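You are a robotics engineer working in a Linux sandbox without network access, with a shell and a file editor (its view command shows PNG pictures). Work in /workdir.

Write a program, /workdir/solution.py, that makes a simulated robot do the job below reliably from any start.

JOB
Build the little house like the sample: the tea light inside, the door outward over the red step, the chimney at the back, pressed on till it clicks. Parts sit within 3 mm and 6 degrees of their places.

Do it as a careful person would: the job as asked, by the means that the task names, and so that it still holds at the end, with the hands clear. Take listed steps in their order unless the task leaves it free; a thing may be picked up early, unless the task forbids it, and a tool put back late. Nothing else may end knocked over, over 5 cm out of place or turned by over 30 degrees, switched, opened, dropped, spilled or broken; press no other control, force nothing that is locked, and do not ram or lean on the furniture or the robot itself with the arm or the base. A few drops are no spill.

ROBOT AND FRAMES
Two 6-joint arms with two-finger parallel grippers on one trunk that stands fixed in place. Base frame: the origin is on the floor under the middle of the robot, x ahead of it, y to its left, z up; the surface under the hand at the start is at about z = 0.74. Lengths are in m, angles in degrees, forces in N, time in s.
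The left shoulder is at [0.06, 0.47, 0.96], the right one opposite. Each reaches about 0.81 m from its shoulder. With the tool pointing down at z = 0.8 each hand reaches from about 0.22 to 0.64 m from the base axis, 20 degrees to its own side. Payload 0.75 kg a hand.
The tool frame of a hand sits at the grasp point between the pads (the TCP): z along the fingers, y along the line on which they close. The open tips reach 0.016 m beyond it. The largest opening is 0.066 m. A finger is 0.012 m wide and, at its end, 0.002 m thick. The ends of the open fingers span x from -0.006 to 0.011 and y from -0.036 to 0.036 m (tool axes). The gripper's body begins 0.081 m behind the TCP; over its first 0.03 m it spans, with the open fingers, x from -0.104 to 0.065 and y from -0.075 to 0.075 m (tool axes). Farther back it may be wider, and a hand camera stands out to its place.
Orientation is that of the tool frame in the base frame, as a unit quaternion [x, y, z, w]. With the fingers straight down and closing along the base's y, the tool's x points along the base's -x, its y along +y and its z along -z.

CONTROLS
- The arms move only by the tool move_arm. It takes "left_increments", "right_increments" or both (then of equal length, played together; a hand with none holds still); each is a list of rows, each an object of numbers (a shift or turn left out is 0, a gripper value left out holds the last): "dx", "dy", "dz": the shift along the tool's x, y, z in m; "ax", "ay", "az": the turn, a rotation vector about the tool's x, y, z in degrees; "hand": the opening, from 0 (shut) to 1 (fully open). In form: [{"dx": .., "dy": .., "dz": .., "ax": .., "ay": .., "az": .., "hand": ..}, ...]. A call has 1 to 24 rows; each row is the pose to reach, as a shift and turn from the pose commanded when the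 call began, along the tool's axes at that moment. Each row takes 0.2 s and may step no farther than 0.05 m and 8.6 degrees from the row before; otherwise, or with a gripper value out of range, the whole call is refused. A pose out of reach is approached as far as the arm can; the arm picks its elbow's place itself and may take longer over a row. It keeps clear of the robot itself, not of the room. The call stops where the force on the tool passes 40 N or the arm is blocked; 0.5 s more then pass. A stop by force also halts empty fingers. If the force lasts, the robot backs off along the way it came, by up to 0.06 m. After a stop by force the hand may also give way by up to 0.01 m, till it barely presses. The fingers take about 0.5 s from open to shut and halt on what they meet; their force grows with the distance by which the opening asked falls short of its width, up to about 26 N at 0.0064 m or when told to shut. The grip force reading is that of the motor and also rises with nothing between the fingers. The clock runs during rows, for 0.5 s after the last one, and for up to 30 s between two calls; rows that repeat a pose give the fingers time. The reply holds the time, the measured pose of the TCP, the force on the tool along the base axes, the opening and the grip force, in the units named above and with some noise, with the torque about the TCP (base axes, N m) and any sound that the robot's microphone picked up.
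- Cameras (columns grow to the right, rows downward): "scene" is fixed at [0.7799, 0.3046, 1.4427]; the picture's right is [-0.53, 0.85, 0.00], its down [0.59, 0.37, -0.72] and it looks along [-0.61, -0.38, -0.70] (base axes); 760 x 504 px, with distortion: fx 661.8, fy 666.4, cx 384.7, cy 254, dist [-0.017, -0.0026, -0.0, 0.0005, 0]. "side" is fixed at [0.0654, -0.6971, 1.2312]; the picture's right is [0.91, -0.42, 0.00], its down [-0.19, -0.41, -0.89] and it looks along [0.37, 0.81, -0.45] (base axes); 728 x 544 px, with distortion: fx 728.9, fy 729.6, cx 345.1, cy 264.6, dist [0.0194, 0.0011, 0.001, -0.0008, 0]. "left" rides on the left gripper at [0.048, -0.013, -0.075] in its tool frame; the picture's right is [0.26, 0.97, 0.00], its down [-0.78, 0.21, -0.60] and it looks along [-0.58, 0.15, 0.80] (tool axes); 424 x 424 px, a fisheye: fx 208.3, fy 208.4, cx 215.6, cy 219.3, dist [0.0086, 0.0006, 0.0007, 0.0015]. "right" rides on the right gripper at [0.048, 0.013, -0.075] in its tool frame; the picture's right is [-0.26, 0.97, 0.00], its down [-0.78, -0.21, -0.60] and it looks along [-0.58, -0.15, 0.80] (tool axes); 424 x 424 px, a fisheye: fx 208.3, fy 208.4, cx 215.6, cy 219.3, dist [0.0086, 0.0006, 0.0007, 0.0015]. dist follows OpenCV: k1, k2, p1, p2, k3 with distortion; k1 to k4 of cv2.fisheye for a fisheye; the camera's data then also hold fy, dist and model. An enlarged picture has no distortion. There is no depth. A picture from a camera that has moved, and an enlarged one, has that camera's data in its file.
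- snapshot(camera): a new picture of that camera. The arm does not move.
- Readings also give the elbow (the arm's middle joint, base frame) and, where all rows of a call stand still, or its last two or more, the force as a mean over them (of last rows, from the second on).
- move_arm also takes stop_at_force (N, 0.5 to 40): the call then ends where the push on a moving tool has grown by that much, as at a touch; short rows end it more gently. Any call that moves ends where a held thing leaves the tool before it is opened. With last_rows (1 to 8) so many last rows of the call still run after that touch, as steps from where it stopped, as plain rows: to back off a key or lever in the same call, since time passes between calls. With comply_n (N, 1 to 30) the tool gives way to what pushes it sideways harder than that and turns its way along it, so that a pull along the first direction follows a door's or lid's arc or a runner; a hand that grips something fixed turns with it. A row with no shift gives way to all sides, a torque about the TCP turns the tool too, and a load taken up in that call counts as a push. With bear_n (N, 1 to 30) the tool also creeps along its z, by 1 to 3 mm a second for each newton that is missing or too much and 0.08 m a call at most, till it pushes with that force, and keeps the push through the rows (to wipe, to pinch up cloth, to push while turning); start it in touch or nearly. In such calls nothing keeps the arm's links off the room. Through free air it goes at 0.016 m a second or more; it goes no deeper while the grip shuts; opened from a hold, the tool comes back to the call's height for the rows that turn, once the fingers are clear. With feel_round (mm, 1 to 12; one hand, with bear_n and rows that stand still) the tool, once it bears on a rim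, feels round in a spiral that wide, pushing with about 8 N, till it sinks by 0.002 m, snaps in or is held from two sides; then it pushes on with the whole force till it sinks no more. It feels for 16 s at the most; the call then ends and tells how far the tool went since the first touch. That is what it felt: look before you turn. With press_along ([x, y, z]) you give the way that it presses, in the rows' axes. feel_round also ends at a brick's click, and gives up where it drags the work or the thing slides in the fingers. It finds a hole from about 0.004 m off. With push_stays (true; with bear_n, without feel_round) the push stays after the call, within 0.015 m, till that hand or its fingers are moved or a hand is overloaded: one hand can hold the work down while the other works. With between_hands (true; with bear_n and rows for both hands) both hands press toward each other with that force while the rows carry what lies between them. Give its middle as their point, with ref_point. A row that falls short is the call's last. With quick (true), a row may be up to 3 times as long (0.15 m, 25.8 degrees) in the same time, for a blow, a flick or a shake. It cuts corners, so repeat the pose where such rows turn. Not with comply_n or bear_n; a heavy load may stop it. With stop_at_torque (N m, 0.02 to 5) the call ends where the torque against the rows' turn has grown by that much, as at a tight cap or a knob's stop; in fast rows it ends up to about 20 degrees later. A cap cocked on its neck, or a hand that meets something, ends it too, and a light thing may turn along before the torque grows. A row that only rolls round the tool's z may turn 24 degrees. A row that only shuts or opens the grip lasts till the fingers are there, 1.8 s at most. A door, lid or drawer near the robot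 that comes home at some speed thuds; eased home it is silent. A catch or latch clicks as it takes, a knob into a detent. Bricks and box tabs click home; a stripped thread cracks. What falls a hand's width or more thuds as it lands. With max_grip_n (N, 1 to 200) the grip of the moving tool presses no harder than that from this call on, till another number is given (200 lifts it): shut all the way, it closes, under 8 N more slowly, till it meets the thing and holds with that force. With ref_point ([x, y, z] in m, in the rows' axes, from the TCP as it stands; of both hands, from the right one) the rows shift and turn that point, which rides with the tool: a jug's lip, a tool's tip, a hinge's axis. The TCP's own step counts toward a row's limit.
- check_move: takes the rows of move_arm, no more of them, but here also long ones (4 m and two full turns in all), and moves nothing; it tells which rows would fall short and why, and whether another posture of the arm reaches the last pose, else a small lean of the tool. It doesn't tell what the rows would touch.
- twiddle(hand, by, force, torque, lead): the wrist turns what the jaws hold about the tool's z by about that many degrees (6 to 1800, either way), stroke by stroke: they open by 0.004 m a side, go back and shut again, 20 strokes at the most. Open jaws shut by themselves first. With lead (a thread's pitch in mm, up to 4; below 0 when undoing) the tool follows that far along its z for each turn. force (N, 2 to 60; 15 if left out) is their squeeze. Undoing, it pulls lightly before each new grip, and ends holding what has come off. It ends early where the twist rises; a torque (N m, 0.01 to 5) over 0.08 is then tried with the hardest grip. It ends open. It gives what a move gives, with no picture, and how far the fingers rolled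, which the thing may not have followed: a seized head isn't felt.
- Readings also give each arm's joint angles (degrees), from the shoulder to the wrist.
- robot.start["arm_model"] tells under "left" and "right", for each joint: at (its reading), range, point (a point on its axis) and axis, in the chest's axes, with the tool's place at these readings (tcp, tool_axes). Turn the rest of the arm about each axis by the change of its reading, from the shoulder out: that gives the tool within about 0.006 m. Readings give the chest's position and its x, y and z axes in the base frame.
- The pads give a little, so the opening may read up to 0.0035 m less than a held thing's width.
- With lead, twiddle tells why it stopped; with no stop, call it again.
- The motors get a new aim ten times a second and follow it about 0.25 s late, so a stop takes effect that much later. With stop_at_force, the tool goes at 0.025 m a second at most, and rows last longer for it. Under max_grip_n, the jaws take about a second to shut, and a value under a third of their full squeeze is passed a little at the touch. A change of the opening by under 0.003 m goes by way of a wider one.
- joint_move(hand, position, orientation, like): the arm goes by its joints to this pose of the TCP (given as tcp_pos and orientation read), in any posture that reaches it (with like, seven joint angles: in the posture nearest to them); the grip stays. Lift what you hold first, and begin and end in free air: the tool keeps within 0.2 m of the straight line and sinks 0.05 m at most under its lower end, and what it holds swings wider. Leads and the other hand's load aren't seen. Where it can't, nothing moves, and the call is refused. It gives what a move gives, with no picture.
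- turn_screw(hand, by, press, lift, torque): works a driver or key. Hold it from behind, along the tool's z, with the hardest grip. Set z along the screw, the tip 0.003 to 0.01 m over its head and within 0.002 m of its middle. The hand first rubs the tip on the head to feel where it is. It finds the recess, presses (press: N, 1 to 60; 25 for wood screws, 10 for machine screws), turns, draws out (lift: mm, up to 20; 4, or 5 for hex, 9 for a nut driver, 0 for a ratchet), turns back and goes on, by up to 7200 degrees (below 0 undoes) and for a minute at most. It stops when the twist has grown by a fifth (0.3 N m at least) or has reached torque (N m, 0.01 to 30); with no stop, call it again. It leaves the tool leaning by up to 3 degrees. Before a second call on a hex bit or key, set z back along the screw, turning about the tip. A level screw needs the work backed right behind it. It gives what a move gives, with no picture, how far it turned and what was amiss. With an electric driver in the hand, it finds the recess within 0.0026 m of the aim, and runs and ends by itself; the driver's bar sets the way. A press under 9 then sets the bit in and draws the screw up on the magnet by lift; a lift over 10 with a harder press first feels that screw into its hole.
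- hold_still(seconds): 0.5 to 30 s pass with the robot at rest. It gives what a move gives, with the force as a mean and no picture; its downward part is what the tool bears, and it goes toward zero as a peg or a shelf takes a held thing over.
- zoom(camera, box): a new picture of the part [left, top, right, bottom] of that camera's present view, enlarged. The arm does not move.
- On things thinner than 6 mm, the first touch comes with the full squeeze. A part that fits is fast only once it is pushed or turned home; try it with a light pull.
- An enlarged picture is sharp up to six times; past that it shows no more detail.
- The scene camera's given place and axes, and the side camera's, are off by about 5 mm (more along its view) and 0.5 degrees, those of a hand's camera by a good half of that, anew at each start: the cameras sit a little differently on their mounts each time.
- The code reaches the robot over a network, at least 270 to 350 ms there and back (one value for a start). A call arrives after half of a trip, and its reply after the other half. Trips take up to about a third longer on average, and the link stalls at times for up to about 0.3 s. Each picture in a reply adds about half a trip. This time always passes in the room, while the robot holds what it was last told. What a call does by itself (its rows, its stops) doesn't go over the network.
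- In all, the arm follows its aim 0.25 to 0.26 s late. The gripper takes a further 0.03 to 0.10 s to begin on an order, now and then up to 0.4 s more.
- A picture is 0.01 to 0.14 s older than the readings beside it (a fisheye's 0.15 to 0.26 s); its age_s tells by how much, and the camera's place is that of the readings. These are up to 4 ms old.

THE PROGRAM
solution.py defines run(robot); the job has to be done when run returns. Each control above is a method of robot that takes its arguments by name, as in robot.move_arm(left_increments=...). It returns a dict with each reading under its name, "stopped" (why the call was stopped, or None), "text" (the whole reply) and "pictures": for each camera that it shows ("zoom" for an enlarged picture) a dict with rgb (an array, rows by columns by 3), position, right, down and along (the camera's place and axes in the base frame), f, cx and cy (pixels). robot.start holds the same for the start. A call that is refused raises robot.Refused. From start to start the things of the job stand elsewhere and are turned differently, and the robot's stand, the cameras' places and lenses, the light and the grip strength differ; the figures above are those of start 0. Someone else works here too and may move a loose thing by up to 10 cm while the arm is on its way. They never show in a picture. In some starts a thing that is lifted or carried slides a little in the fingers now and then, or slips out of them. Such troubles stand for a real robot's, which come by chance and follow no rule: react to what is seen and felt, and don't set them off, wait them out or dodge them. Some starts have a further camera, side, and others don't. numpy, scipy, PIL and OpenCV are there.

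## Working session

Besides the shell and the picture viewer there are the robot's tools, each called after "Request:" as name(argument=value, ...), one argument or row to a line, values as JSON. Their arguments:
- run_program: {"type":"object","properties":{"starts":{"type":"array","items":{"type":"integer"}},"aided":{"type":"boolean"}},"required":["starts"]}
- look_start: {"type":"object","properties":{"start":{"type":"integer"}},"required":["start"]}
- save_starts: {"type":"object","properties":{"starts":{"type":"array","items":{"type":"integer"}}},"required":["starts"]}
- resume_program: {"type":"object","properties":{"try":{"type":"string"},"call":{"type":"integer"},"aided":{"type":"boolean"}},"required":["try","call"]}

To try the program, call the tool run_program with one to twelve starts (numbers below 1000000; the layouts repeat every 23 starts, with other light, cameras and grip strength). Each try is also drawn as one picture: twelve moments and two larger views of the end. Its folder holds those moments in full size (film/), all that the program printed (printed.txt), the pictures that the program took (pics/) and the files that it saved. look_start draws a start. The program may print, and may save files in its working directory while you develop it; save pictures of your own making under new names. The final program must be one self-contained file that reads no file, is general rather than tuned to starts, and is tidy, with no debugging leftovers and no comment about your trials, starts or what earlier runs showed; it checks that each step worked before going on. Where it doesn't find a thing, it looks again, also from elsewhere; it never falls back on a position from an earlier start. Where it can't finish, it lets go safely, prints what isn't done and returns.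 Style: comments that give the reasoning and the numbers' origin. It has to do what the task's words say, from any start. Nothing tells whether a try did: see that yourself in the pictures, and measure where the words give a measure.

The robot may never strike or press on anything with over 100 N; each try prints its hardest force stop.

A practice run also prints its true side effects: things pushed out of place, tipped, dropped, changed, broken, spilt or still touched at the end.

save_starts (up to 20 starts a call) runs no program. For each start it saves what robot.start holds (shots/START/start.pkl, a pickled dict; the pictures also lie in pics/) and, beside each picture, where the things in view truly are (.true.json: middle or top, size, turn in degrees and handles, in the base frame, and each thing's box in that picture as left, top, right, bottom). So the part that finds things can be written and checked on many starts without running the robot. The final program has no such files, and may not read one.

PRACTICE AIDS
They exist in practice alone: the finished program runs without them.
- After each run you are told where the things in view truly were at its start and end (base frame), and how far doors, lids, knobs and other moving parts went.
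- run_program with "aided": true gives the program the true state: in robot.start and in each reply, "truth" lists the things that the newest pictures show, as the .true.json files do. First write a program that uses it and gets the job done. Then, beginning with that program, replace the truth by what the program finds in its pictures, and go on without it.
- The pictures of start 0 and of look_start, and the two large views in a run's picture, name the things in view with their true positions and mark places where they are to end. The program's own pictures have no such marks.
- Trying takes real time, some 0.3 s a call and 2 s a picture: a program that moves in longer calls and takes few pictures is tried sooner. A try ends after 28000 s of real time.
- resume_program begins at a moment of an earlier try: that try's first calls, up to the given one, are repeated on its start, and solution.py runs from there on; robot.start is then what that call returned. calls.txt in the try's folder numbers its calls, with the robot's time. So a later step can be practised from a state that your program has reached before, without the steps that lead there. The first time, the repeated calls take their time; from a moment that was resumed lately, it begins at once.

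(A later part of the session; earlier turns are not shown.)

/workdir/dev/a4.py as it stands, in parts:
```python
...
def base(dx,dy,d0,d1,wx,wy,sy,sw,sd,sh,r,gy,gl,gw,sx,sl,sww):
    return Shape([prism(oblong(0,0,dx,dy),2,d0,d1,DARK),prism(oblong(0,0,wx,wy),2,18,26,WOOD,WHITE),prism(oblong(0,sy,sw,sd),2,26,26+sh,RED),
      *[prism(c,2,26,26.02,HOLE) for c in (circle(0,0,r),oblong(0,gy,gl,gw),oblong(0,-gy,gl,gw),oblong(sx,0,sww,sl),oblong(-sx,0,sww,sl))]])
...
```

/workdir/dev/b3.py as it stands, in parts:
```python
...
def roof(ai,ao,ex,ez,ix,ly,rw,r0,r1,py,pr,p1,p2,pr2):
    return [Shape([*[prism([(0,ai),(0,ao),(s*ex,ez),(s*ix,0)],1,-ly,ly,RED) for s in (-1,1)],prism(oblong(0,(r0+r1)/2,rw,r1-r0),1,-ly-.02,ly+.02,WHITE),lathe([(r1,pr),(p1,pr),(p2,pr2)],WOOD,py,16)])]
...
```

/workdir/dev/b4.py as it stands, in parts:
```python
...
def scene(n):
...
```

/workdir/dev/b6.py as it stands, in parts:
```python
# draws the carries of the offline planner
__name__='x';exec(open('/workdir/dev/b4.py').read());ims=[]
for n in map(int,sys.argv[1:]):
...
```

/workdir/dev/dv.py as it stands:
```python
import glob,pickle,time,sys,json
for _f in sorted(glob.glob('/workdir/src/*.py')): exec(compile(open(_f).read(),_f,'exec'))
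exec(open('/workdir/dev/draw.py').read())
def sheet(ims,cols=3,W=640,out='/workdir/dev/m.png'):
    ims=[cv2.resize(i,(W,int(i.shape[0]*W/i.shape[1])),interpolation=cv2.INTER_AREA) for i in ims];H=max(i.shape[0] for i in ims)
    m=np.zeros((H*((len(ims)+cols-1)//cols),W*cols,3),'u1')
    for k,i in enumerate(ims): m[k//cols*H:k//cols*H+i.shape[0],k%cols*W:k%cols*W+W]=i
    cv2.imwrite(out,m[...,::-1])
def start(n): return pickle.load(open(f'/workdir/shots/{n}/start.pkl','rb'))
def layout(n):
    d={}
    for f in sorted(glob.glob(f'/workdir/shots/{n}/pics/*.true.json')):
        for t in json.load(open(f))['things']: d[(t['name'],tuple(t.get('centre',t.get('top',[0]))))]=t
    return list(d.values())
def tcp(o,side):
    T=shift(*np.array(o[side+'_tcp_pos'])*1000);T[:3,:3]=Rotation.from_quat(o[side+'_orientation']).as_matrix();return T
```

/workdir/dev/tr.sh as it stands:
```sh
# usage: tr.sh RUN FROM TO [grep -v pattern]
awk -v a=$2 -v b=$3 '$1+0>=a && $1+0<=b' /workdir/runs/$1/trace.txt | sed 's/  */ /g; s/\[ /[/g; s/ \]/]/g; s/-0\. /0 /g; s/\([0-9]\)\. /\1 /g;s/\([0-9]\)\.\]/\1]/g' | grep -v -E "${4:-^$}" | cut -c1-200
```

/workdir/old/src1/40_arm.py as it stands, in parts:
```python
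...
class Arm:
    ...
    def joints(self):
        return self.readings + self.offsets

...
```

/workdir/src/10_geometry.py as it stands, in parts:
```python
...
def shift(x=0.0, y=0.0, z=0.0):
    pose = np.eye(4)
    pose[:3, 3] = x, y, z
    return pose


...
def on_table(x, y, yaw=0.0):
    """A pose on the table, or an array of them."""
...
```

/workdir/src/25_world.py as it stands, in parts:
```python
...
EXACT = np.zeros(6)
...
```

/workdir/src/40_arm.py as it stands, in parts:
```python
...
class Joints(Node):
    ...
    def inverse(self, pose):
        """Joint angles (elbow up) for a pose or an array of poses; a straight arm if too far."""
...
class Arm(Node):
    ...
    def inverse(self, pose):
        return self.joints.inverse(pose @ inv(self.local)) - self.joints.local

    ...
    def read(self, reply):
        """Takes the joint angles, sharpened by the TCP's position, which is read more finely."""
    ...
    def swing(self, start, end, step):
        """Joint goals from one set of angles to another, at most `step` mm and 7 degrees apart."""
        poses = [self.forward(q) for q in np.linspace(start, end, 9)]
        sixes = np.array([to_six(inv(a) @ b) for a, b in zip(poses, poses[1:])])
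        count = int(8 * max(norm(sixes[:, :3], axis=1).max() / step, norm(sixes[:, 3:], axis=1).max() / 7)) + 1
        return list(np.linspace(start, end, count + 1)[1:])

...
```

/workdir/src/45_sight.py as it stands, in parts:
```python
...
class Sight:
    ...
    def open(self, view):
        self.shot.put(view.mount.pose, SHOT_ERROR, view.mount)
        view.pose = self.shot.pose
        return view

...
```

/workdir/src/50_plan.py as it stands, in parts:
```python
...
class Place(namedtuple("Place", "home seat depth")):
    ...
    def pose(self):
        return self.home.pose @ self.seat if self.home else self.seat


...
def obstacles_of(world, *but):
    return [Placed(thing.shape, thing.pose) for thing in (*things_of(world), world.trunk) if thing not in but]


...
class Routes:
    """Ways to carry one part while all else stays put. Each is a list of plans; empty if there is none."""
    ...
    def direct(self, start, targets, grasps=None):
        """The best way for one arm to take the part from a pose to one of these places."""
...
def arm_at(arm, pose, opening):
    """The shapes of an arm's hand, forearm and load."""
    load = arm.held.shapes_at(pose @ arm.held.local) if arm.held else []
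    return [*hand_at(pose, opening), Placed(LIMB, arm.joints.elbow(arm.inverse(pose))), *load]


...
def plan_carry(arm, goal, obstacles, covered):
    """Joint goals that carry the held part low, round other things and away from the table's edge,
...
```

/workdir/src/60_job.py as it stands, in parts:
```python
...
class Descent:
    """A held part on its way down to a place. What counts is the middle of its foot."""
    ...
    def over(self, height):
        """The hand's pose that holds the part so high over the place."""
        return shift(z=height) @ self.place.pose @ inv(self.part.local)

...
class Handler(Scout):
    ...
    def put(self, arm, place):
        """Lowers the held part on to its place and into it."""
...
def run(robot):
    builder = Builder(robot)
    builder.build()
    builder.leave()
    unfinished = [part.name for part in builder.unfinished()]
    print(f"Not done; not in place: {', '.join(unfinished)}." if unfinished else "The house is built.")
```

```bash
cd /workdir && sh dev/tr.sh 024_start75 1 46 glide | cut -c1-200; sh dev/tr.sh 024_start75 105 135 '!!' | cut -c1-200; cat src/45_sight.py
```

```text
 7 22 see scene* 
 7 22 FIND sample,base,holder,roof,tea light,chimney
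 16 22 try scene sample 0.90 [450 -525 740 0 0 -70] 
 16 22 try scene sample 0.90 [450 -524 740 0 0 -70] 
 17 22 try scene base 0.96 [460 -281 740 0 0 -115] 
 17 22 try scene base 0.95 [460 -281 740 0 0 -115] 
 18 22 try scene holder 0.95 [351 -3 740 0 0 -97] 
 18 22 try scene holder 0.95 [350 -3 740 0 0 -97] 
 19 22 try scene roof 0.73 [307 -366 740 0 0 -93] 
 19 22 try scene roof 0.72 [307 -366 740 0 0 -93] 
 20 22 try scene tea light 0.95 [363 -144 740 0 0 -1] 
 20 22 try scene tea light 0.92 [363 -144 740 0 0 178] 
 21 22 try scene chimney 1.00 [286 -165 740 0 0 -2] 
 21 22 try scene chimney 1.00 [286 -165 740 0 0 -3] 
 25 51 see left* sample+ 0.91/867 [-20.6 -6.2 -21.6 1.4 2 -2.5] 
 27 54 see left finger+ 0.98/102 [-3.7 -3.5 -2.2 0.1 -0.1 0.1] 
 29 56 see left finger+ 0.99/94 [0 -0.1 0 0 0 0] 
 30 56 see left* sample+ 0.93/562 [-0.1 -0.7 0 -0.1 0 0] 
 31 56 see left holder+ 0.96/636 [-0.2 0 0.7 0 0 0.1] 
 34 67 see right* sample+ 0.93/908 [-7 2.4 6.8 -2.1 -1.2 -0.2] 
 36 69 see right finger+ 0.98/101 [6.8 -0.3 -6.8 -0.1 0 0.2] 
 38 71 see right finger+ 0.99/95 [0.5 0.1 -0.8 0 -0.1 -0] 
 39 71 see right* sample+ 0.92/876 [-0.6 0 0.1 -0.1 0.1 -0.1] 
 40 71 see right base 0.95/577 [-0.5 -0.1 0.7 -0.1 0.2 -0.1] 
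 40 71 FIND_DOOR
 41 71 see scene holder+ 0.96/732 [0.8 0.1 -0.5 0 -0.1 -0] 
 42 71 see side holder+ 0.96/735 [-19.3 4.4 6.1 -0.3 0.1 -0.3] 
 42 71 cal ('l', array([0.96, 0.66, -1.97, 1.64, -0.39, 3.09])) ('r', array([-1.78, -2.51, 2.8 , 1.1 , -1.75, -2.7]))
 43 71 see scene* sample 0.82/436 | holder+ 0.95/459 | base 0.91/402 | tea light 1.00/49 | roof 0.90/198 | chimney 1.00/35 
 43 71 PICK right tea light G(lean 0 hd -120 tip [0 0 9] w37)
 43 71 TAKE right tea light G(lean 0 hd -120 tip [0 0 9] w37)
 46 82 see right* sample+ 0.23/575 [-0.5 2.3 1.3 0.3 -0.1 0.1] MISS holder,base,tea light,chimney
 114 215 try scene tea light 0.94 [375 -119 740 0 0 -2] 
 114 215 try scene tea light 0.93 [375 -120 740 0 0 -2] 
 114 215 => tea light [374.7 -119.6 757.8] tilt 0 yaw -2 TRUE [376 -108 758] tilt 0 yaw 133.0
 114 215 PICK right tea light G(lean 0 hd 60 tip [0 0 9] w37)
 114 215 TAKE right tea light G(lean 0 hd 60 tip [0 0 9] w37)
 117 227 see right* sample+ 0.77/518 [2.4 5.6 5.6 0.3 -0.4 0.2] 
 118 227 see right tea light 0.12/157 [0.5 -0.4 0 0 0 -0.2] MISS tea light
 119 227 see scene tea light 0.93/151 [-0.7 -0.4 0.4 0 0 -0.1] 
 120 227 see side tea light 0.87/167 [0 0.4 0.5 0 0.1 -0.1] 
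 122 236 glide [-0.4 -1.1 -1] push 0 w 51.6 z 28.8
 123 236 see right tea light 0.09/167 [0.4 -0.1 0 0 0 -0] MISS tea light
 124 236 see scene tea light 0.84/93 [-0.5 -0.2 0.4 0 0 -0] 
 125 236 see side tea light 0.85/61 [-0.2 0.2 0.3 0 0 -0] 
 126 241 glide [0.5 -0.7 1.1] push 0 w 51.6 z 20.8
 127 246 glide [-0.2 0.5 0.5] push 0 w 51.6 z 8.8
 129 254 glide [0.7 0.3 -0.9] push 0 w 35.5 z 19.5
 130 254 see right tea light 0.81/188 [0.8 1.9 3 -0.3 0.7 -0.1] 
 131 254 see scene tea light 0.28/60 [-0.2 0.1 0 0 0 0] MISS tea light
 132 254 see side tea light 0.76/53 [-0.5 0.3 0.5 0 0 0] 
 132 254 DELIVER right P(base [471 -275 758])
 132 254 PUT right P(base [471 -275 758])
 134 261 see right* sample+ 0.99/450 [-2.4 -2.3 1.6 -0.6 0 0.6] 
 135 261 see right base 0.98/417 [-0.3 -0.5 0.8 0 0 0.1] | tea light 0.81/179 [0.2 -0.2 -0.4 -0.1 0.2 -0.1] 
# ----------------------------------------------------------------------------------------------
# Looking and searching.
# ----------------------------------------------------------------------------------------------

SEEN = 0.45     # wrong poses seldom get more than a third of their edge points borne out
GONE = 0.2      # even in deep shade, more are found of a thing that is there
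SURE = 0.55     # a search picks the best of many poses, so it must ask for more
CLEARLY_SEEN = 0.65     # a part that has turned a little in the fingers may still get half
SHOT_ERROR = (0.25, 0.25, 0.5, 0.05, 0.05, 0.1)     # allows for lenses and shapes not being exact
GUESSED = np.array([6.0, 6.0, 0.0, 0.0, 0.0, 8.0])  # how far off `guesses` is
CLIMBED = np.array([2.0, 2.0, 2.0, 6.0, 6.0, 6.0])  # how far off `likely_poses` is
TILE = 110.0    # half the side of the squares in which the table is searched
TILES = grid((310, 530), (-440, -220, 0, 220))
CELL = 5.0
CELL_X, CELL_Y = np.arange(150, 720, CELL), np.arange(-500, 400, CELL)


def cells_at(points):
    """The indices of the table's cells under these points."""
    return tuple(np.clip(((points[..., k] - cells[0]) / CELL).round().astype(int), 0, len(cells) - 1)
                 for k, cells in enumerate((CELL_X, CELL_Y)))


class Sight:
    """All cameras, and the ways to use them."""

    def __init__(self, link, world, arms):
        self.link, self.world = link, world
        views = {name: View(picture) for name, picture in link.start["pictures"].items()}
        self.lenses, self.mounts = views, {arm.side: arm.eye for arm in arms}
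        self.fixed = [name for name in ("scene", "side") if name in views]
        for name in self.fixed:
            self.mounts[name] = Node(world, None, views[name].stated_pose, (4, 4, 8, 0.45, 0.45, 0.45))
        self.shot, self.first_views = Node(world), {}
        self.votes = np.zeros((2, len(CELL_X), len(CELL_Y)), int)   # for bare table, and against

    def picture(self, camera, points=None):
        """A new picture; enlarged on these points, if any (None if they are out of view)."""
        lens, mount = self.lenses[camera], self.mounts[camera]
        if points is None:
            view = View(self.link.call("snapshot", camera=camera)["pictures"][camera], self.shot)
        else:
            # The rim of a fisheye would take up most of the enlarged picture.
            rim = 0.1 * lens.size if lens.lens == "fisheye" else np.zeros(2)
            pixels = lens.pixels(apply(inv(mount.pose), points))
            low, high = np.maximum(pixels.min(0) - 14, rim), np.minimum(pixels.max(0) + 14, lens.size - rim)
            if (high - low).min() < 24:
                return None
            box = [int(x) for x in (*low, *high)]
            view = View(self.link.call("zoom", camera=camera, box=box)["pictures"]["zoom"], self.shot)
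        view.mount, view.pose = mount, mount.pose
        return view

    def keep(self, view):
        """Fixes a view's camera and the arms in it where they are, so that it can be used later."""
        view.mount = Node(self.world, None, view.mount.pose)
        view.others = [Placed(body.shape, body.pose) for body in self.world.bodies()]
        return view

    def open(self, view):
        self.shot.put(view.mount.pose, SHOT_ERROR, view.mount)
        view.pose = self.shot.pose
        return view

    def match(self, view, *groups, enough=SEEN):
        """Fits each group of bodies in turn, keeping the good fits.

        Tells for each body whether it is there; those that hardly show are left out."""
        verdicts = {}
        self.open(view)
        for bodies in groups:
            state, fit = self.world.state(), Fit(view, bodies)
            good = share(fit.found) > (enough if bodies is groups[-1] else SEEN)
            for body in bodies:
                found = fit.points(body) * good
                if share(found) > SEEN or len(found) > 20 and share(found) < GONE:
                    verdicts[body] = share(found) > SEEN
            if not good:
                self.world.restore(state)
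                view.pose = self.shot.pose
        return verdicts

    def look(self, cameras, *groups, focus=None, enough=SEEN):
        """Like `match`, in an enlarged picture of each camera. One that shows a body is enough."""
        if focus is None:
            focus = np.vstack([body.corners for bodies in groups for body in bodies])
        verdicts = {}
        for view in filter(None, (self.picture(camera, focus) for camera in cameras)):
            for body, there in self.match(view, *groups, enough=enough).items():
                verdicts[body] = verdicts.get(body) or there
        return verdicts

    def try_poses(self, views, body, poses, spread):
        """Leaves the body at the pose that fits best, and tells how well that is."""
        before, outcomes = self.world.state(), []
        for pose in poses:
            self.world.restore(before)
            body.put(pose, spread, pivot=pose @ shift(*body.shape.middle))
            fits = [Fit(self.open(view), [body]) for view in views]
            marks = np.concatenate([fit.points(material=body.shape.mark) for fit in fits])
            # A pose that hides the mark is a little less sure than one that shows it rightly.
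            marked = min((marks.sum() + 3) / (len(marks) + 10) / 0.35, 1)
            score = share(np.concatenate([fit.found for fit in fits])) * marked * body.has_room()
            outcomes.append((score, self.world.state()))
        score, state = max(outcomes, key=lambda outcome: outcome[0])
        self.world.restore(state)
        return score

    def search(self, camera, bodies):
        """Looks with one camera for bodies that stand on the table; those found become known."""
        box = grid((-TILE - 50, TILE + 50), (-TILE - 50, TILE + 50), (0, 80))
        views = [(self.picture(camera, box + (*tile, TABLE_Z)), tile) for tile in TILES]
        for body in bodies:
            found = []
            for view, tile in views:
                if view:
                    found += guesses(self.open(view), body.shape, body.turns, tile, TILE, self.world.bodies())
            for _ in range(3):
                found = sorted((guess for guess in found if guess[0] > 0.3), key=lambda guess: -guess[0])
                if body.known or not found:
                    break
                near = [norm((pose - found[0][1])[:3, 3]) < body.shape.radius for _, pose in found]
                self.confirm(camera, body, [pose for (_, pose), here in zip(found, near) if here][:4])
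                found = [guess for guess, here in zip(found, near) if not here]

    def confirm(self, camera, body, poses):
        """Tries guessed poses in a close view, and then the best one turned half round. The holder
        looks most alike when it is also shifted by one slot."""
        before = self.world.state()
        view = self.picture(camera, apply(poses[0], body.shape.corners))
        if view:
            self.try_poses([view], body, poses, GUESSED)
            pose = body.pose
            self.world.restore(before)
            twins = [pose @ shift(x) @ turn("z", 180) for x in (0, -SLOT_PITCH, SLOT_PITCH)]
            if self.try_poses([view], body, [pose, *twins], GUESSED / 2) > SURE:
                body.regain()
            else:
                self.world.restore(before)

    def redness(self, view, door_pose):
        """For the points of a gable's door at this pose that a view shows, how red they are."""
        points, eye = apply(door_pose, DOOR_POINTS), view.pose[:3, 3]
        depth = cast(eye, unit(points - eye), self.world.bodies())[0]
        pixels = view.project(points)
        shown = view.shows(pixels) & (depth > norm(points - eye, axis=1)) & (unit(points - eye) @ door_pose[:3, 1] > 0.2)
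        return view.likeness(sample(view.rgb, pixels[None])[0], RED)[shown]

    def changes(self, size):
        """The two places where the fixed cameras show most that is new and not known, of about this size."""
        cells, change = grid(CELL_X, CELL_Y, [TABLE_Z + 10]), 0.0
        for camera, then in self.first_views.items():
            now, eye = self.keep(self.picture(camera)), then.pose[:3, 3]
            edges = cv2.blur(edge_maps(200 * (now.rgb + 20) / (then.rgb + 20)).max(0), (5, 5))
            hidden = np.isfinite(cast(eye, unit(cells - eye), then.others + now.others)[0]).reshape(len(CELL_X), -1)
            pixels = now.project(cells).reshape(*hidden.shape, 2)
            change += sample(edges, pixels) * (now.shows(pixels) & ~binary_dilation(hidden, iterations=2))
        change = cv2.GaussianBlur(change * binary_dilation(self.votes[0], iterations=20), None, size / CELL / 2).ravel()
        first = cells[change.argmax()]
        return [first, cells[np.argmax(change * (norm(cells - first, axis=1) > 2 * size))]]

    def map_table(self, view):
        """Notes which cells of the table this view shows bare and which it shows covered."""
        cells, eye = grid(CELL_X, CELL_Y, [TABLE_Z]), view.pose[:3, 3]
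        hidden = np.isfinite(cast(eye, unit(cells - eye), self.world.bodies())[0])
        pixels = view.project(cells).reshape(len(CELL_X), len(CELL_Y), 2)
        shown = view.shows(pixels) & ~binary_dilation(hidden.reshape(pixels.shape[:2]), iterations=2)
        colours = sample(view.rgb, pixels) / view.white
        bare = (colours.min(-1) > 0.55) & (colours.min(-1) > 0.78 * colours.max(-1))   # stains and shade pass
        # A white thing shows only by its sharp edges.
        sharp = sample(cv2.dilate(edge_maps(view.rgb).max(0), None), pixels) > 0.9
        bare &= ~binary_dilation(shown & sharp, iterations=2)
        self.votes += [shown & bare, shown & ~bare]
```

```bash
cd /workdir && /usr/bin/time -v python3 dev/b6.py 20 2>&1 | grep -E "Maximum res|^20" | cut -c1-100; python3 - <<'EOF'
import resource,subprocess
subprocess.run('python3 dev/b6.py 20 >/dev/null',shell=True);print(resource.getrusage(resource.RUSAGE_CHILDREN).ru_maxrss/1e3,'MB')
EOF
python3 - <<'EOF'
import resource,subprocess
subprocess.run('python3 dev/b4.py 20 >/dev/null',shell=True);print(resource.getrusage(resource.RUSAGE_CHILDREN).ru_maxrss/1e3,'MB')
EOF
free -m; cat dev/b4.py
```

```text
342.896 MB
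205.716 MB
               total        used        free      shared  buff/cache   available
Mem:            3984         376        2830          13        1033        3607
Swap:              0           0           0
exec(open('/workdir/dev/dv.py').read())
def scene(n):
    class R: start=start(n)
    B=Builder(R);L=layout(n)
    m={'house base':B.base,'battery tea light':B.light,'house roof':B.roof,'chimney':B.chimney,'finished house':B.sample}
    H=[t for t in L if t['name']=='parts holder' and t['centre'][1]>-.3][0];B.holder.put(true_pose(H),EXACT);B.holder.regain()
    B.door.shape=B.door.own_shape=DOOR_GABLE
    for t in L:
        if t['name'] in m: m[t['name']].put(true_pose(t),EXACT);m[t['name']].regain()
    card=[t for t in L if t['name']=='sample card'][0];c=np.array(card['centre'])*1000
    X,Y=np.meshgrid(CELL_X,CELL_Y,indexing='ij');bad=(X<c[0]-65)|((abs(X-c[0])<30)&(abs(Y-c[1])<55))|(Y>c[1]+600)|((X>c[0]+205)&(Y>c[1]+440))
    B.sight.votes=np.array([~bad,bad]).astype(int)
    B.o=o=[]
    def pick(a,p,g):
        for x in B.arms: x.held=None
        a.held=p;a.grasp=g;o.append(p.name[:3]+':'+a.side[0]+'%.0f'%(180-tilt_of(p.pose@g.pose))+('' if g.force<100 else '/w%.0f c%.1f'%(g.width,g.cost)))
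    def deliver(a,pl):
        B.link.heard+='snap'*(pl.home is B.roof);p=a.held;p.put(pl.pose,EXACT,pl.home);a.held=None
        if not pl.home and 0<tilt_of(p.pose)<40: p.put(on_table(*site_of(p)),EXACT)
        p.upset=tilt_of(p.pose)>20
        if pl.home is not p.seats[0].home or a.grasp.force>100: o.append('->%s%s lean%.0f'%(pl.home and pl.home.name or '',to_six(pl.pose)[:2].round(),180-tilt_of(pl.pose@a.grasp.pose))+' LYING'*int(p.upset))
    def slide(site):
        a,g,way=plan_slide(B.arms,B.base,site,obstacles_of(B.world,*B.base.stack()));s0=site_of(B.base);B.base.put(way[-1],EXACT);o.append('slide:%s%s%s%s'%(a.side[0],lean(g),(site-s0).round().astype(int),'' if norm(way[-1]-on_table(*site))<.01 else 'PART'))
    def drag(p,a,t,m): p.put(shift(*m)@p.pose,EXACT);o.append('DRAG%s'%m[:2].round())
    B.drag=drag;B.slide_base=slide;B.pick=pick;B.deliver=deliver
    B.review=B.measure_house=B.park=B.watch=B.recover=lambda *a:0
    B.travel=lambda *a:o.append('HANDOVER')
    return B
lean=lambda g:'%.0f'%(180-tilt_of(g.pose))
if __name__=='__main__':
  for n in map(int,sys.argv[1:]):
    B=scene(n);t0=time.time();B.build()
    print(n,'%.0fs'%(time.time()-t0),*B.o[:16],[p.name for p in B.unfinished()] or '',flush=True)
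```

```bash
cd /workdir && cat /sys/fs/cgroup/memory.events 2>/dev/null; dmesg 2>/dev/null | tail -5 | cut -c1-300; cat dev/rec.py; cat dev/rp.py; ls runs/024_start75 | grep -v "^o"; df -h /workdir | tail -1; grep -n "def relief" -A8 src/30_vision.py; grep -n "def cast" -A28 src/*.py | cut -d- -f3-
```

```text
import pickle as _pk, time as _tm, traceback as _tb
class Rec:
    """Records every call."""
    def __init__(s,r): s._r=r;s.start=r.start;s.Refused=r.Refused;s.log=[('start',{},r.start)];s.last=r.start
    def __getattr__(s,n):
        def f(**k):
            o=getattr(s._r,n)(**k);s.log.append((n,k,o));s.last=o
            extra={a:b for a,b in o.items() if not a.startswith(('left','right','chest','text','pictures','truth','time_s','taken','stopped in')) and 'times;' not in a and b is not None}
            if extra: (_p if '_p' in globals() else print)('!!',n,extra)
            return o
        return f
    def note(s,**k): s.log[-1][1].update({'_'+a:b for a,b in k.items()})
    def save(s): _pk.dump(s.log,open('log.pkl','wb'))
# replays a run's log through its own solution.py up to a call; gives the builder as `b`
import pickle,os,sys,numpy as np,cv2
class Stop(BaseException): pass
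class Replay:
    Refused=ZeroDivisionError
    def __init__(s,log,upto): s.l=log;s.i=0;s.upto=upto;s.start=log[0][2]
    def __getattr__(s,n):
        def f(**k):
            if s.i>=s.upto: raise Stop
            s.i+=1;assert s.l[s.i][0]==n,(s.i,n,s.l[s.i][0]);return s.l[s.i][2]
        return f
def replay(run,upto,cur=False):
    import glob
    src=''.join(open(f).read() for f in sorted(glob.glob('/workdir/src/*.py'))) if cur else open(f'/workdir/runs/{run}/solution.py').read()
    g={};exec(compile(src[:src.index('\ndef run(robot)')],run,'exec'),g)
    log=pickle.load(open(f'/workdir/runs/{run}/log.pkl','rb'));b=g['Builder'](Replay(log,upto))
    try: b.build()
    except Stop: pass
    return b,g,log
calls.txt
film
film.png
log.pkl
pics
printed.txt
solution.py
trace.txt
/dev/vda        252G   20G   62G  25% /
117:def relief(spots, bodies):
118-    """How high the bodies, or else the table, reach at these spots (x, y)."""
119-    far = 1e6   # from so high up, all rays are as good as upright
120-    eye = np.r_[spots.mean(0), TABLE_Z + far]
121-    return eye[2] - np.minimum(cast(eye, unit(np.insert(spots, 2, TABLE_Z, axis=1) - eye), bodies)[0], far)
122-
123-
124-class Outline:
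125-    """The points on the bodies' edges that should show in a view, with the material on each side."""
src/30_vision.py:94:def cast(origin, rays, bodies):
    """For each ray the distance, the material, the body's index and the normal of the first hit."""
    depth, normal = np.full(len(rays), np.inf), np.zeros((len(rays), 3))
    material, owner = np.full(len(rays), TABLE), np.full(len(rays), -1)
    for index, body in enumerate(bodies):
        pose = body.pose
        start, along = apply(inv(pose), origin), rays @ pose[:3, :3]
        for solid in body.shape.solids:
            to_centre = solid.centre - start
            near = np.flatnonzero(to_centre @ to_centre - (along @ to_centre) ** 2 < solid.radius ** 2)
            if not len(near):
                continue
            rate = along[near] @ solid.planes[:, :3].T + 1e-12
            reach = -(solid.planes[:, :3] @ start + solid.planes[:, 3]) / rate
            entries = np.where(rate < 0, reach, -np.inf)
            face, enter = entries.argmax(1), entries.max(1)
            hit = (enter > 0) & (enter < np.where(rate > 0, reach, np.inf).min(1)) & (enter < depth[near])
            near, face = near[hit], face[hit]
            depth[near], material[near], owner[near] = enter[hit], solid.materials[face], index
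            normal[near] = solid.planes[face, :3] @ pose[:3, :3].T
    return depth, material, owner, normal


def relief(spots, bodies):
    """How high the bodies, or else the table, reach at these spots (x, y)."""
    far = 1e6   # from so high up, all rays are as good as upright
    eye = np.r_[spots.mean(0), TABLE_Z + far]
    return eye[2] - np.minimum(cast(eye, unit(np.insert(spots, 2, TABLE_Z, axis=1) - eye), bodies)[0], far)
```

```bash
cd /workdir && cat src/30_vision.py | sed -n 75,260p
```

```text
        features = np.stack([logs.mean(-1), logs[..., 0] - logs[..., 1], logs[..., 1] - logs[..., 2]], -1)
        misfit = (((features - COLOURS[material, 0]) / COLOURS[material, 1]) ** 2).sum(-1)
        return 1 / (1 + (misfit / 7) ** 3)

    def material_maps(self, blur):
        """Each material's likeness over the picture at half size, blurred by so many pixels."""
        if not self.maps:
            small = cv2.resize(self.rgb, None, fx=0.5, fy=0.5, interpolation=cv2.INTER_AREA)
            self.maps[0] = self.likeness(small, np.arange(UNKNOWN)[:, None, None]).astype(np.float32)
        if blur not in self.maps:
            self.maps[blur] = np.array([cv2.GaussianBlur(m, None, blur) for m in self.maps[0]])
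        return self.maps[blur]


def sample(image, pixels):
    maps = np.clip(pixels, -1e4, 1e4).astype(np.float32)
    return cv2.remap(image, maps[..., 0], maps[..., 1], cv2.INTER_LINEAR, borderMode=cv2.BORDER_REPLICATE)


def cast(origin, rays, bodies):
    """For each ray the distance, the material, the body's index and the normal of the first hit."""
    depth, normal = np.full(len(rays), np.inf), np.zeros((len(rays), 3))
    material, owner = np.full(len(rays), TABLE), np.full(len(rays), -1)
    for index, body in enumerate(bodies):
        pose = body.pose
        start, along = apply(inv(pose), origin), rays @ pose[:3, :3]
        for solid in body.shape.solids:
            to_centre = solid.centre - start
            near = np.flatnonzero(to_centre @ to_centre - (along @ to_centre) ** 2 < solid.radius ** 2)
            if not len(near):
                continue
            rate = along[near] @ solid.planes[:, :3].T + 1e-12
            reach = -(solid.planes[:, :3] @ start + solid.planes[:, 3]) / rate
            entries = np.where(rate < 0, reach, -np.inf)
            face, enter = entries.argmax(1), entries.max(1)
            hit = (enter > 0) & (enter < np.where(rate > 0, reach, np.inf).min(1)) & (enter < depth[near])
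            near, face = near[hit], face[hit]
            depth[near], material[near], owner[near] = enter[hit], solid.materials[face], index
            normal[near] = solid.planes[face, :3] @ pose[:3, :3].T
    return depth, material, owner, normal


def relief(spots, bodies):
    """How high the bodies, or else the table, reach at these spots (x, y)."""
    far = 1e6   # from so high up, all rays are as good as upright
    eye = np.r_[spots.mean(0), TABLE_Z + far]
    return eye[2] - np.minimum(cast(eye, unit(np.insert(spots, 2, TABLE_Z, axis=1) - eye), bodies)[0], far)


class Outline:
    """The points on the bodies' edges that should show in a view, with the material on each side."""

    def __init__(self, view, bodies, others=()):
        eye, everything = view.pose[:3, 3], [*bodies, *others]
        owner = np.concatenate([np.full(len(b.shape.points), i) for i, b in enumerate(bodies)])
        local = np.vstack([b.shape.points for b in bodies])
        points = np.vstack([apply(b.pose, b.shape.points) for b in bodies])
        tangents = np.vstack([b.shape.tangents @ b.pose[:3, :3].T for b in bodies])
        distance = norm(points - eye, axis=1)
        across = np.cross(unit(points - eye), tangents)
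        keep = np.flatnonzero(view.shows(view.project(points)) & (norm(across, axis=1) > 0.03))
        owner, local, points, tangents = owner[keep], local[keep], points[keep], tangents[keep]
        distance, across = distance[keep], unit(across[keep])

        # Rays just beside an edge tell whether it is hidden and what lies on either side. Those
        # 2 pixels away must find the same, or the two sides would blur into a third material.
        hits = [cast(eye, unit(points + side * 0.01 * across - eye), everything) for side in (-1, 1)]
        (depth_a, a, owner_a, normal_a), (depth_b, b, owner_b, normal_b) = hits
        good = (np.abs(np.minimum(depth_a, depth_b) - distance) < 0.6) & (np.maximum(a, b) < UNKNOWN)
        apart = (owner_a != owner_b) | ((normal_a * normal_b).sum(1) < 0.3)
        good &= (a != b) | ((a == WHITE) & apart)
        good &= (np.maximum(a, b) > WHITE) | (points[:, 2] > TABLE_Z + 3)    # else lost in its own shadow
        step = (2 * distance / view.focal[0])[:, None] * across
        for side, material in ((-1, a), (1, b)):
            rays = unit(points[good] + side * step[good] - eye)
            good[good] = cast(eye, rays, everything)[1] == material[good]

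        # Edges that point at the camera crowd into few pixels: keep one point for each.
        pixels = view.project(points)
        keep = np.flatnonzero(good)
        keep = keep[np.unique((pixels[keep] / 2).round(), axis=0, return_index=True)[1]]
        self.owner, self.local, self.pixels = owner[keep], local[keep], pixels[keep]
        self.materials = np.c_[a[keep], b[keep]]
        self.along = unit(view.project(points[keep] + 0.05 * tangents[keep]) - self.pixels)
        self.normal = self.along[:, ::-1] * (1, -1)
        outward = view.project(points[keep] + 0.05 * across[keep]) - self.pixels
        self.normal *= np.sign((self.normal * outward).sum(1, keepdims=True))

    def edges(self, view, reach):
        """The steps in colour across each point: (offsets in pixels, how well each one suits)."""
        offsets = np.arange(-reach - 3, reach + 3.1, 0.5)
        line = self.pixels[:, None] + offsets[:, None] * self.normal[:, None]
        colours = sum(sample(view.rgb, line + k * self.along[:, None]) for k in (-1, 0, 1)) / 3
        colours = cv2.GaussianBlur(colours, (7, 1), 1.2)
        slope = norm((colours[:, 7:-3] - colours[:, 3:-7]) / view.white, axis=-1)
        before, here, after = slope[:, :-2], slope[:, 1:-1], slope[:, 2:]
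        a, b = self.materials[:, :1], self.materials[:, 1:]
        suits = view.likeness(colours[:, 1:-11], a) * view.likeness(colours[:, 11:-1], b)
        contrast = 0.05 + 0.35 * np.abs(np.exp(COLOURS[a, 0, 0]) - np.exp(COLOURS[b, 0, 0]))
        suits = suits * here ** 2 / (here ** 2 + contrast ** 2) * ((here > before) & (here >= after))
        exact = offsets[6:-6] + 0.25 * (before - after) / np.minimum(before + after - 2 * here, -1e-6)
        best = np.argsort(-suits, axis=1)[:, :4]
        return np.take_along_axis(exact, best, 1), np.take_along_axis(suits, best, 1)


class Play:
    """The ways in which some bodies may be off relative to a view's camera, each of unit spread."""

    def __init__(self, view, bodies):
        self.view, self.bodies, self.world = view, bodies, bodies[0].world
        self.others = view.others or [body for body in self.world.bodies() if body not in bodies]
        relative = np.vstack([body.rates(body.pose) - view.camera.rates(body.pose) for body in bodies])
        sizes, ways = np.linalg.eigh(relative @ self.world.doubt @ relative.T)
        ways, sizes = ways[:, sizes > 1e-6], np.sqrt(sizes[sizes > 1e-6])
        self.motions = (ways * sizes).reshape(len(bodies), 6, -1)
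        self.errors = self.world.doubt @ relative.T @ (ways / sizes)
        self.used = np.zeros(len(sizes))

    def pixel_rates(self, outline):
        """The outline's pixels now, and how they move with each way: (N, 2) and (N, 2, ways)."""
        points, rates = np.zeros_like(outline.local), np.zeros((len(outline.local), 3, len(self.used)))
        for i, (body, motion) in enumerate(zip(self.bodies, self.motions)):
            mine, pose = outline.owner == i, body.pose
            turned = np.cross(np.radians(motion[3:].T), outline.local[mine, None]).transpose(0, 2, 1)
            points[mine], rates[mine] = apply(pose, outline.local[mine]), pose[:3, :3] @ (motion[:3] + turned)
        pixels = self.view.project(points)
        lens = np.stack([(self.view.project(points + 0.05 * e) - pixels) / 0.05 for e in np.eye(3)], -1)
        return pixels, lens @ rates

    def use(self, step):
        self.used = self.used + step
        errors = self.errors @ step
        for node in self.world.nodes:
            if errors[node.block].any():
                node.nudge(errors[node.block])
        self.view.pose = self.view.camera.pose

    def narrow(self, information):
        self.world.doubt -= self.errors @ (np.eye(len(self.used)) - inv(information)) @ self.errors.T


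def rough_fit(play):
    """Brings the bodies within a few pixels by trying many poses, narrowing round the best ones."""
    random = np.random.default_rng(0)
    for narrowing in range(2):
        outline = Outline(play.view, play.bodies, play.others)
        chosen = random.permutation(np.flatnonzero(outline.materials.max(1, initial=0) > WHITE))[:160]
        if len(chosen) < 8:
            return
        pixels, rates = (x[chosen] for x in play.pixel_rates(outline))
        (a, b), normal = outline.materials[chosen].T, outline.normal[chosen]
        rates = rates.reshape(-1, len(play.used))
        _, sizes, ways = np.linalg.svd(rates, full_matrices=False)
        ways = ways[sizes > 2.5 * np.sqrt(len(chosen))]     # the rest is within the fine fit's reach
        if not len(ways):
            return
        rates, used = rates @ ways.T, ways @ play.used
        mean, root = np.zeros(len(ways)), np.eye(len(ways)) * 1.2 * 0.4 ** narrowing
        for count in (3000, 1000, 600, 600, 600, 600):
            blur = int(np.clip(np.sqrt(((rates @ root) ** 2).sum() / len(chosen)) / 7, 1, 4)) * 0.6
            soft = play.view.material_maps(blur)
            tries = mean + random.normal(size=(count, len(mean))) @ root.T
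            tries[0] = mean
            places = (pixels + (tries @ rates.T).reshape(count, -1, 2)) / 2
            sides = []
            for side, this, that in ((-1, a, b), (1, b, a)):
                at = places + side * (blur + 0.5) * normal + 0.25
                x, y = (np.clip(at[..., k], 0, soft.shape[2 - k] - 1).astype(int) for k in (0, 1))
                sides.append(np.maximum(soft[this, y, x] - 0.5 * soft[that, y, x], 0))
            score = np.sqrt(sides[0] * sides[1]).mean(1) - 0.002 * ((tries + used) ** 2).sum(1)
            best = tries[np.argsort(-score)[:25]]
            weights = np.geomspace(1, 0.1, len(best))
            mean = np.average(best, axis=0, weights=weights)
            root = np.linalg.cholesky(np.cov(best.T, aweights=weights) + 0.03 * root @ root.T)
        play.use(mean @ ways)


class Fit:
    """Corrects the world until the bodies' edges lie on the picture's.

    `found` tells for each point of the outline, from 0 to 1, whether the picture bears it out.
    """

    def __init__(self, view, bodies, reaches=(10, 5, 3)):
        self.play = play = Play(view, bodies)
        rough_fit(play)
```

```bash
cd /workdir && sh dev/tr.sh 024_start66 275 290 'glide|see' | cut -c1-200; cat > dev/b7.py <<'EOF'
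__name__='x';exec(open('/workdir/dev/b4.py').read());import resource
B=scene(20);B.base.put(on_table(446,-118,-18),EXACT)
for p in B.parts[:5]: p.put(p.seats[0].pose,EXACT,B.base)
a,g,pl=Routes(B.arms,B.roof).direct(B.roof.pose,B.roof.seats)[0];p=B.roof
a.goal=a.joints.readings=a.inverse(shift(z=20)@p.pose@g.pose);p.put(shift(z=20)@p.pose,EXACT,a);a.held=p
print(a.side,a.goal.round(),a.inverse(Descent(a,pl).over(20)).round(),[len(s.feelers) for s,_ in arm_at(a,a.pose,10)])
print(len(a.swing(a.goal,a.inverse(Descent(a,pl).over(20)),15)))
t=time.time();w=plan_carry(a,Descent(a,pl).over(20),obstacles_of(B.world,p),B.covered);print(len(w),time.time()-t,resource.getrusage(0).ru_maxrss/1e3)
EOF
timeout 100 python3 dev/b7.py; sed -n 260,290p src/30_vision.py; ls -la runs/024_start75/log.pkl; tail -25 dev/trace.py
```

```text
 281 611 => [-0.3 -0.3 0.3 0.1 0.1 0] [0.1 0.1 0.2 0.3 0 -0.2] [0.1 0.2 -0.1 -0.1 0 0.2] [0.1 0.2 0 -0.2 0 0] [-0.2 0.3 0 -0.2 0 -0.2]
 281 611 ADVANCE roof
 281 611 PICK right roof G(lean 5 hd 90 tip [0 0 52] w13)
 281 611 TAKE right roof G(lean 5 hd 90 tip [0 0 52] w13)
right [ 22.  44.  67.  -5.  70. 100.] [ 42.  34.  69.   3.  72. -31.] [215, 181, 181, 40, 411]
22
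55 0.7411496639251709 319.476
        rough_fit(play)
        for reach in reaches:
            self.outline = outline = Outline(view, bodies, play.others)
            self.found = np.zeros(len(outline.owner))
            if len(outline.owner) < 6:
                return
            offsets, suits = outline.edges(view, reach)
            rows = np.arange(len(offsets))
            for width in np.geomspace(reach / 2, max(reach / 6, 0.6), 5):
                pixels, rates = play.pixel_rates(outline)
                rates = np.einsum("ni,nik->nk", outline.normal, rates)
                gaps = offsets - ((pixels - outline.pixels) * outline.normal).sum(1, keepdims=True)
                weights = suits / (1 + (gaps / width) ** 2 / 2) ** 2
                pick = weights.argmax(1)
                gap, suit = gaps[rows, pick], suits[rows, pick]
                # Neighbouring points err alike, so each counts as if it were twice as far off.
                weight = weights[rows, pick] / (2 * width) ** 2
                information = rates.T @ (rates * weight[:, None]) + np.eye(len(play.used))
                play.use(np.linalg.solve(information, rates.T @ (weight * gap) - play.used))
        play.narrow(information)
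        self.found = np.minimum(suit / 0.3, 1) * (np.abs(gap) < 1.5)

    def points(self, body=None, material=None):
        """`found` for the points of one body, or for those beside one material."""
        mine = np.ones(len(self.found), bool)
        if body is not None:
            mine &= self.outline.owner == self.play.bodies.index(body)
        if material is not None:
            mine &= (self.outline.materials == material).any(1)
        return self.found[mine]

-rw-r--r-- 1 agent agent 208273073 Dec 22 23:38 runs/024_start75/log.pkl
    t=['%s%s %.2f/%d %s'%(f.play.bodies[0].name,'+'*(len(f.play.bodies)>1),share(f.found),len(f.found),f.moved.round(1) if len(fits)<3 else '') for f in fits]
    miss=[b.name for b in r if not r[b]]
    _p('see',view.cam+('*' if view.lens else ''),' | '.join(t),'MISS '+','.join(miss) if miss else '');_save(view,fits,'\n'.join(x.split('[')[0] for x in t))
_wrap(Sight,'match',_match)
def _try(s,r,views,body,*a,**k):
    fits=_T['fits'];_T['fits']=[];n=len(views);sets=[fits[i:i+n] for i in range(0,len(fits),n)];sc=[share(np.concatenate([f.found for f in x])) for x in sets]
    _p('try',views[0].cam,body.name,'%.2f'%r,to_six(body.pose).round(),np.round(sc,2) if n>1 else '',[v.call for v in views] if n>1 else '')
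    for v,f in zip(views,sets[int(np.argmax(sc))]): _save(v,[f],body.name)
_wrap(Sight,'try_poses',_try)
def _pic(s,r,cam,*a,**k):
    if r: r.call=len(_T['robot'].log)-1;r.cam=cam
_wrap(Sight,'picture',_pic)
_SHAPES=[BASE,HOLDER,HOUSE,SIDE_WALL,DOOR_GABLE,WINDOW_GABLE,ROOF,CHIMNEY,TEA_LIGHT,PALM,LIMB,*FINGERS,TRUNK]
_lp=likely_poses
def likely_poses(views,shape,centre,reach,count):
    t0=_tm.time();r=_lp(views,shape,centre,reach,count);log=_T['robot'].log
    _p('likely',apply(r[0],shape.middle).round(),'tilt %.0f'%tilt_of(r[0]),'%.0fs'%(_tm.time()-t0),[v.call for v in views])
    if shape in _SHAPES and all(o.shape in _SHAPES for v in views for o in v.others):
        _pk.dump(dict(shape=_SHAPES.index(shape),centre=centre,reach=reach,views=[(log[v.call][2],v.mount.pose,[(_SHAPES.index(o.shape),o.pose) for o in v.others]) for v in views]),open('hunt%03d.pkl'%(len(log)-1),'wb'))
    return r
def run(robot):
    _T['robot']=robot=Rec(robot);_T['out']=open('trace.txt','w')
    try: _run(robot)
    except Exception: _p(_tb.format_exc());print(_tb.format_exc()[-400:])
    finally: robot.save()
```

```bash
cd /workdir && cat dev/pics.py; cat dev/draw.py; ls runs/024_start75/pics | head -30 | tr '\n' ' '
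```

```text
# usage: pics.py COLS W RUN:call,call ... : raw pictures of a run in dev/m.png
exec(open('/workdir/dev/dv.py').read())
ims=[]
for a in sys.argv[3:]:
    r,cs=a.split(':');l=pickle.load(open(f'/workdir/runs/{r}/log.pkl','rb'))
    for c in cs.split(','):
        im=np.array(list(l[int(c)][2]['pictures'].values())[0]['rgb']).copy();cv2.putText(im,c,(5,25),0,.9,(255,0,255),2);ims.append(im)
sheet(ims,int(sys.argv[1]),int(sys.argv[2]))
np.set_printoptions(linewidth=200,suppress=True,precision=2)
def draw(view,fits=(),k=1.5,text=''):
    im=cv2.resize(view.rgb.astype('u1'),None,fx=k,fy=k,interpolation=cv2.INTER_CUBIC)
    for fit in fits:
        for i,p in enumerate(fit.outline.pixels):
            c=(0,255,0) if fit.found[i]>.5 else (255,0,255)
            x,y=((p+.5)*k-.5).round().astype(int)
            im[max(y,0):y+1+(k>=1.5),max(x,0):x+1+(k>=1.5)]=c
    for j,t in enumerate(text.split('\n')):
        cv2.putText(im,t,(3,16+18*j),0,.55,(0,0,0),3);cv2.putText(im,t,(3,16+18*j),0,.55,(255,255,0),1)
    return im
SH={'house base':BASE,'battery tea light':TEA_LIGHT,'door gable':DOOR_GABLE,'window gable':WINDOW_GABLE,'side wall':SIDE_WALL,'house roof':ROOF,'chimney':CHIMNEY,'parts holder':HOLDER,'finished house':BASE}
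def true_pose(t): return shift(*np.array(t['centre'][:2])*1000,t['foot_top_z'][0]*1000+(8 if t['name'].split()[-1] in('wall','gable') else 0))@turn('z',t['yaw'])
000_left.json 000_left.png 000_right.json 000_right.png 000_scene.json 000_scene.png 000_side.json 000_side.png 010_scene.json 010_scene.png 011_zoom.json 011_zoom.png 012_zoom.json 012_zoom.png 013_zoom.json 013_zoom.png 014_zoom.json 014_zoom.png 015_zoom.json 015_zoom.png 016_zoom.json 016_zoom.png 017_zoom.json 017_zoom.png 018_zoom.json 018_zoom.png 019_zoom.json 019_zoom.png 021_zoom.json 021_zoom.png 
```

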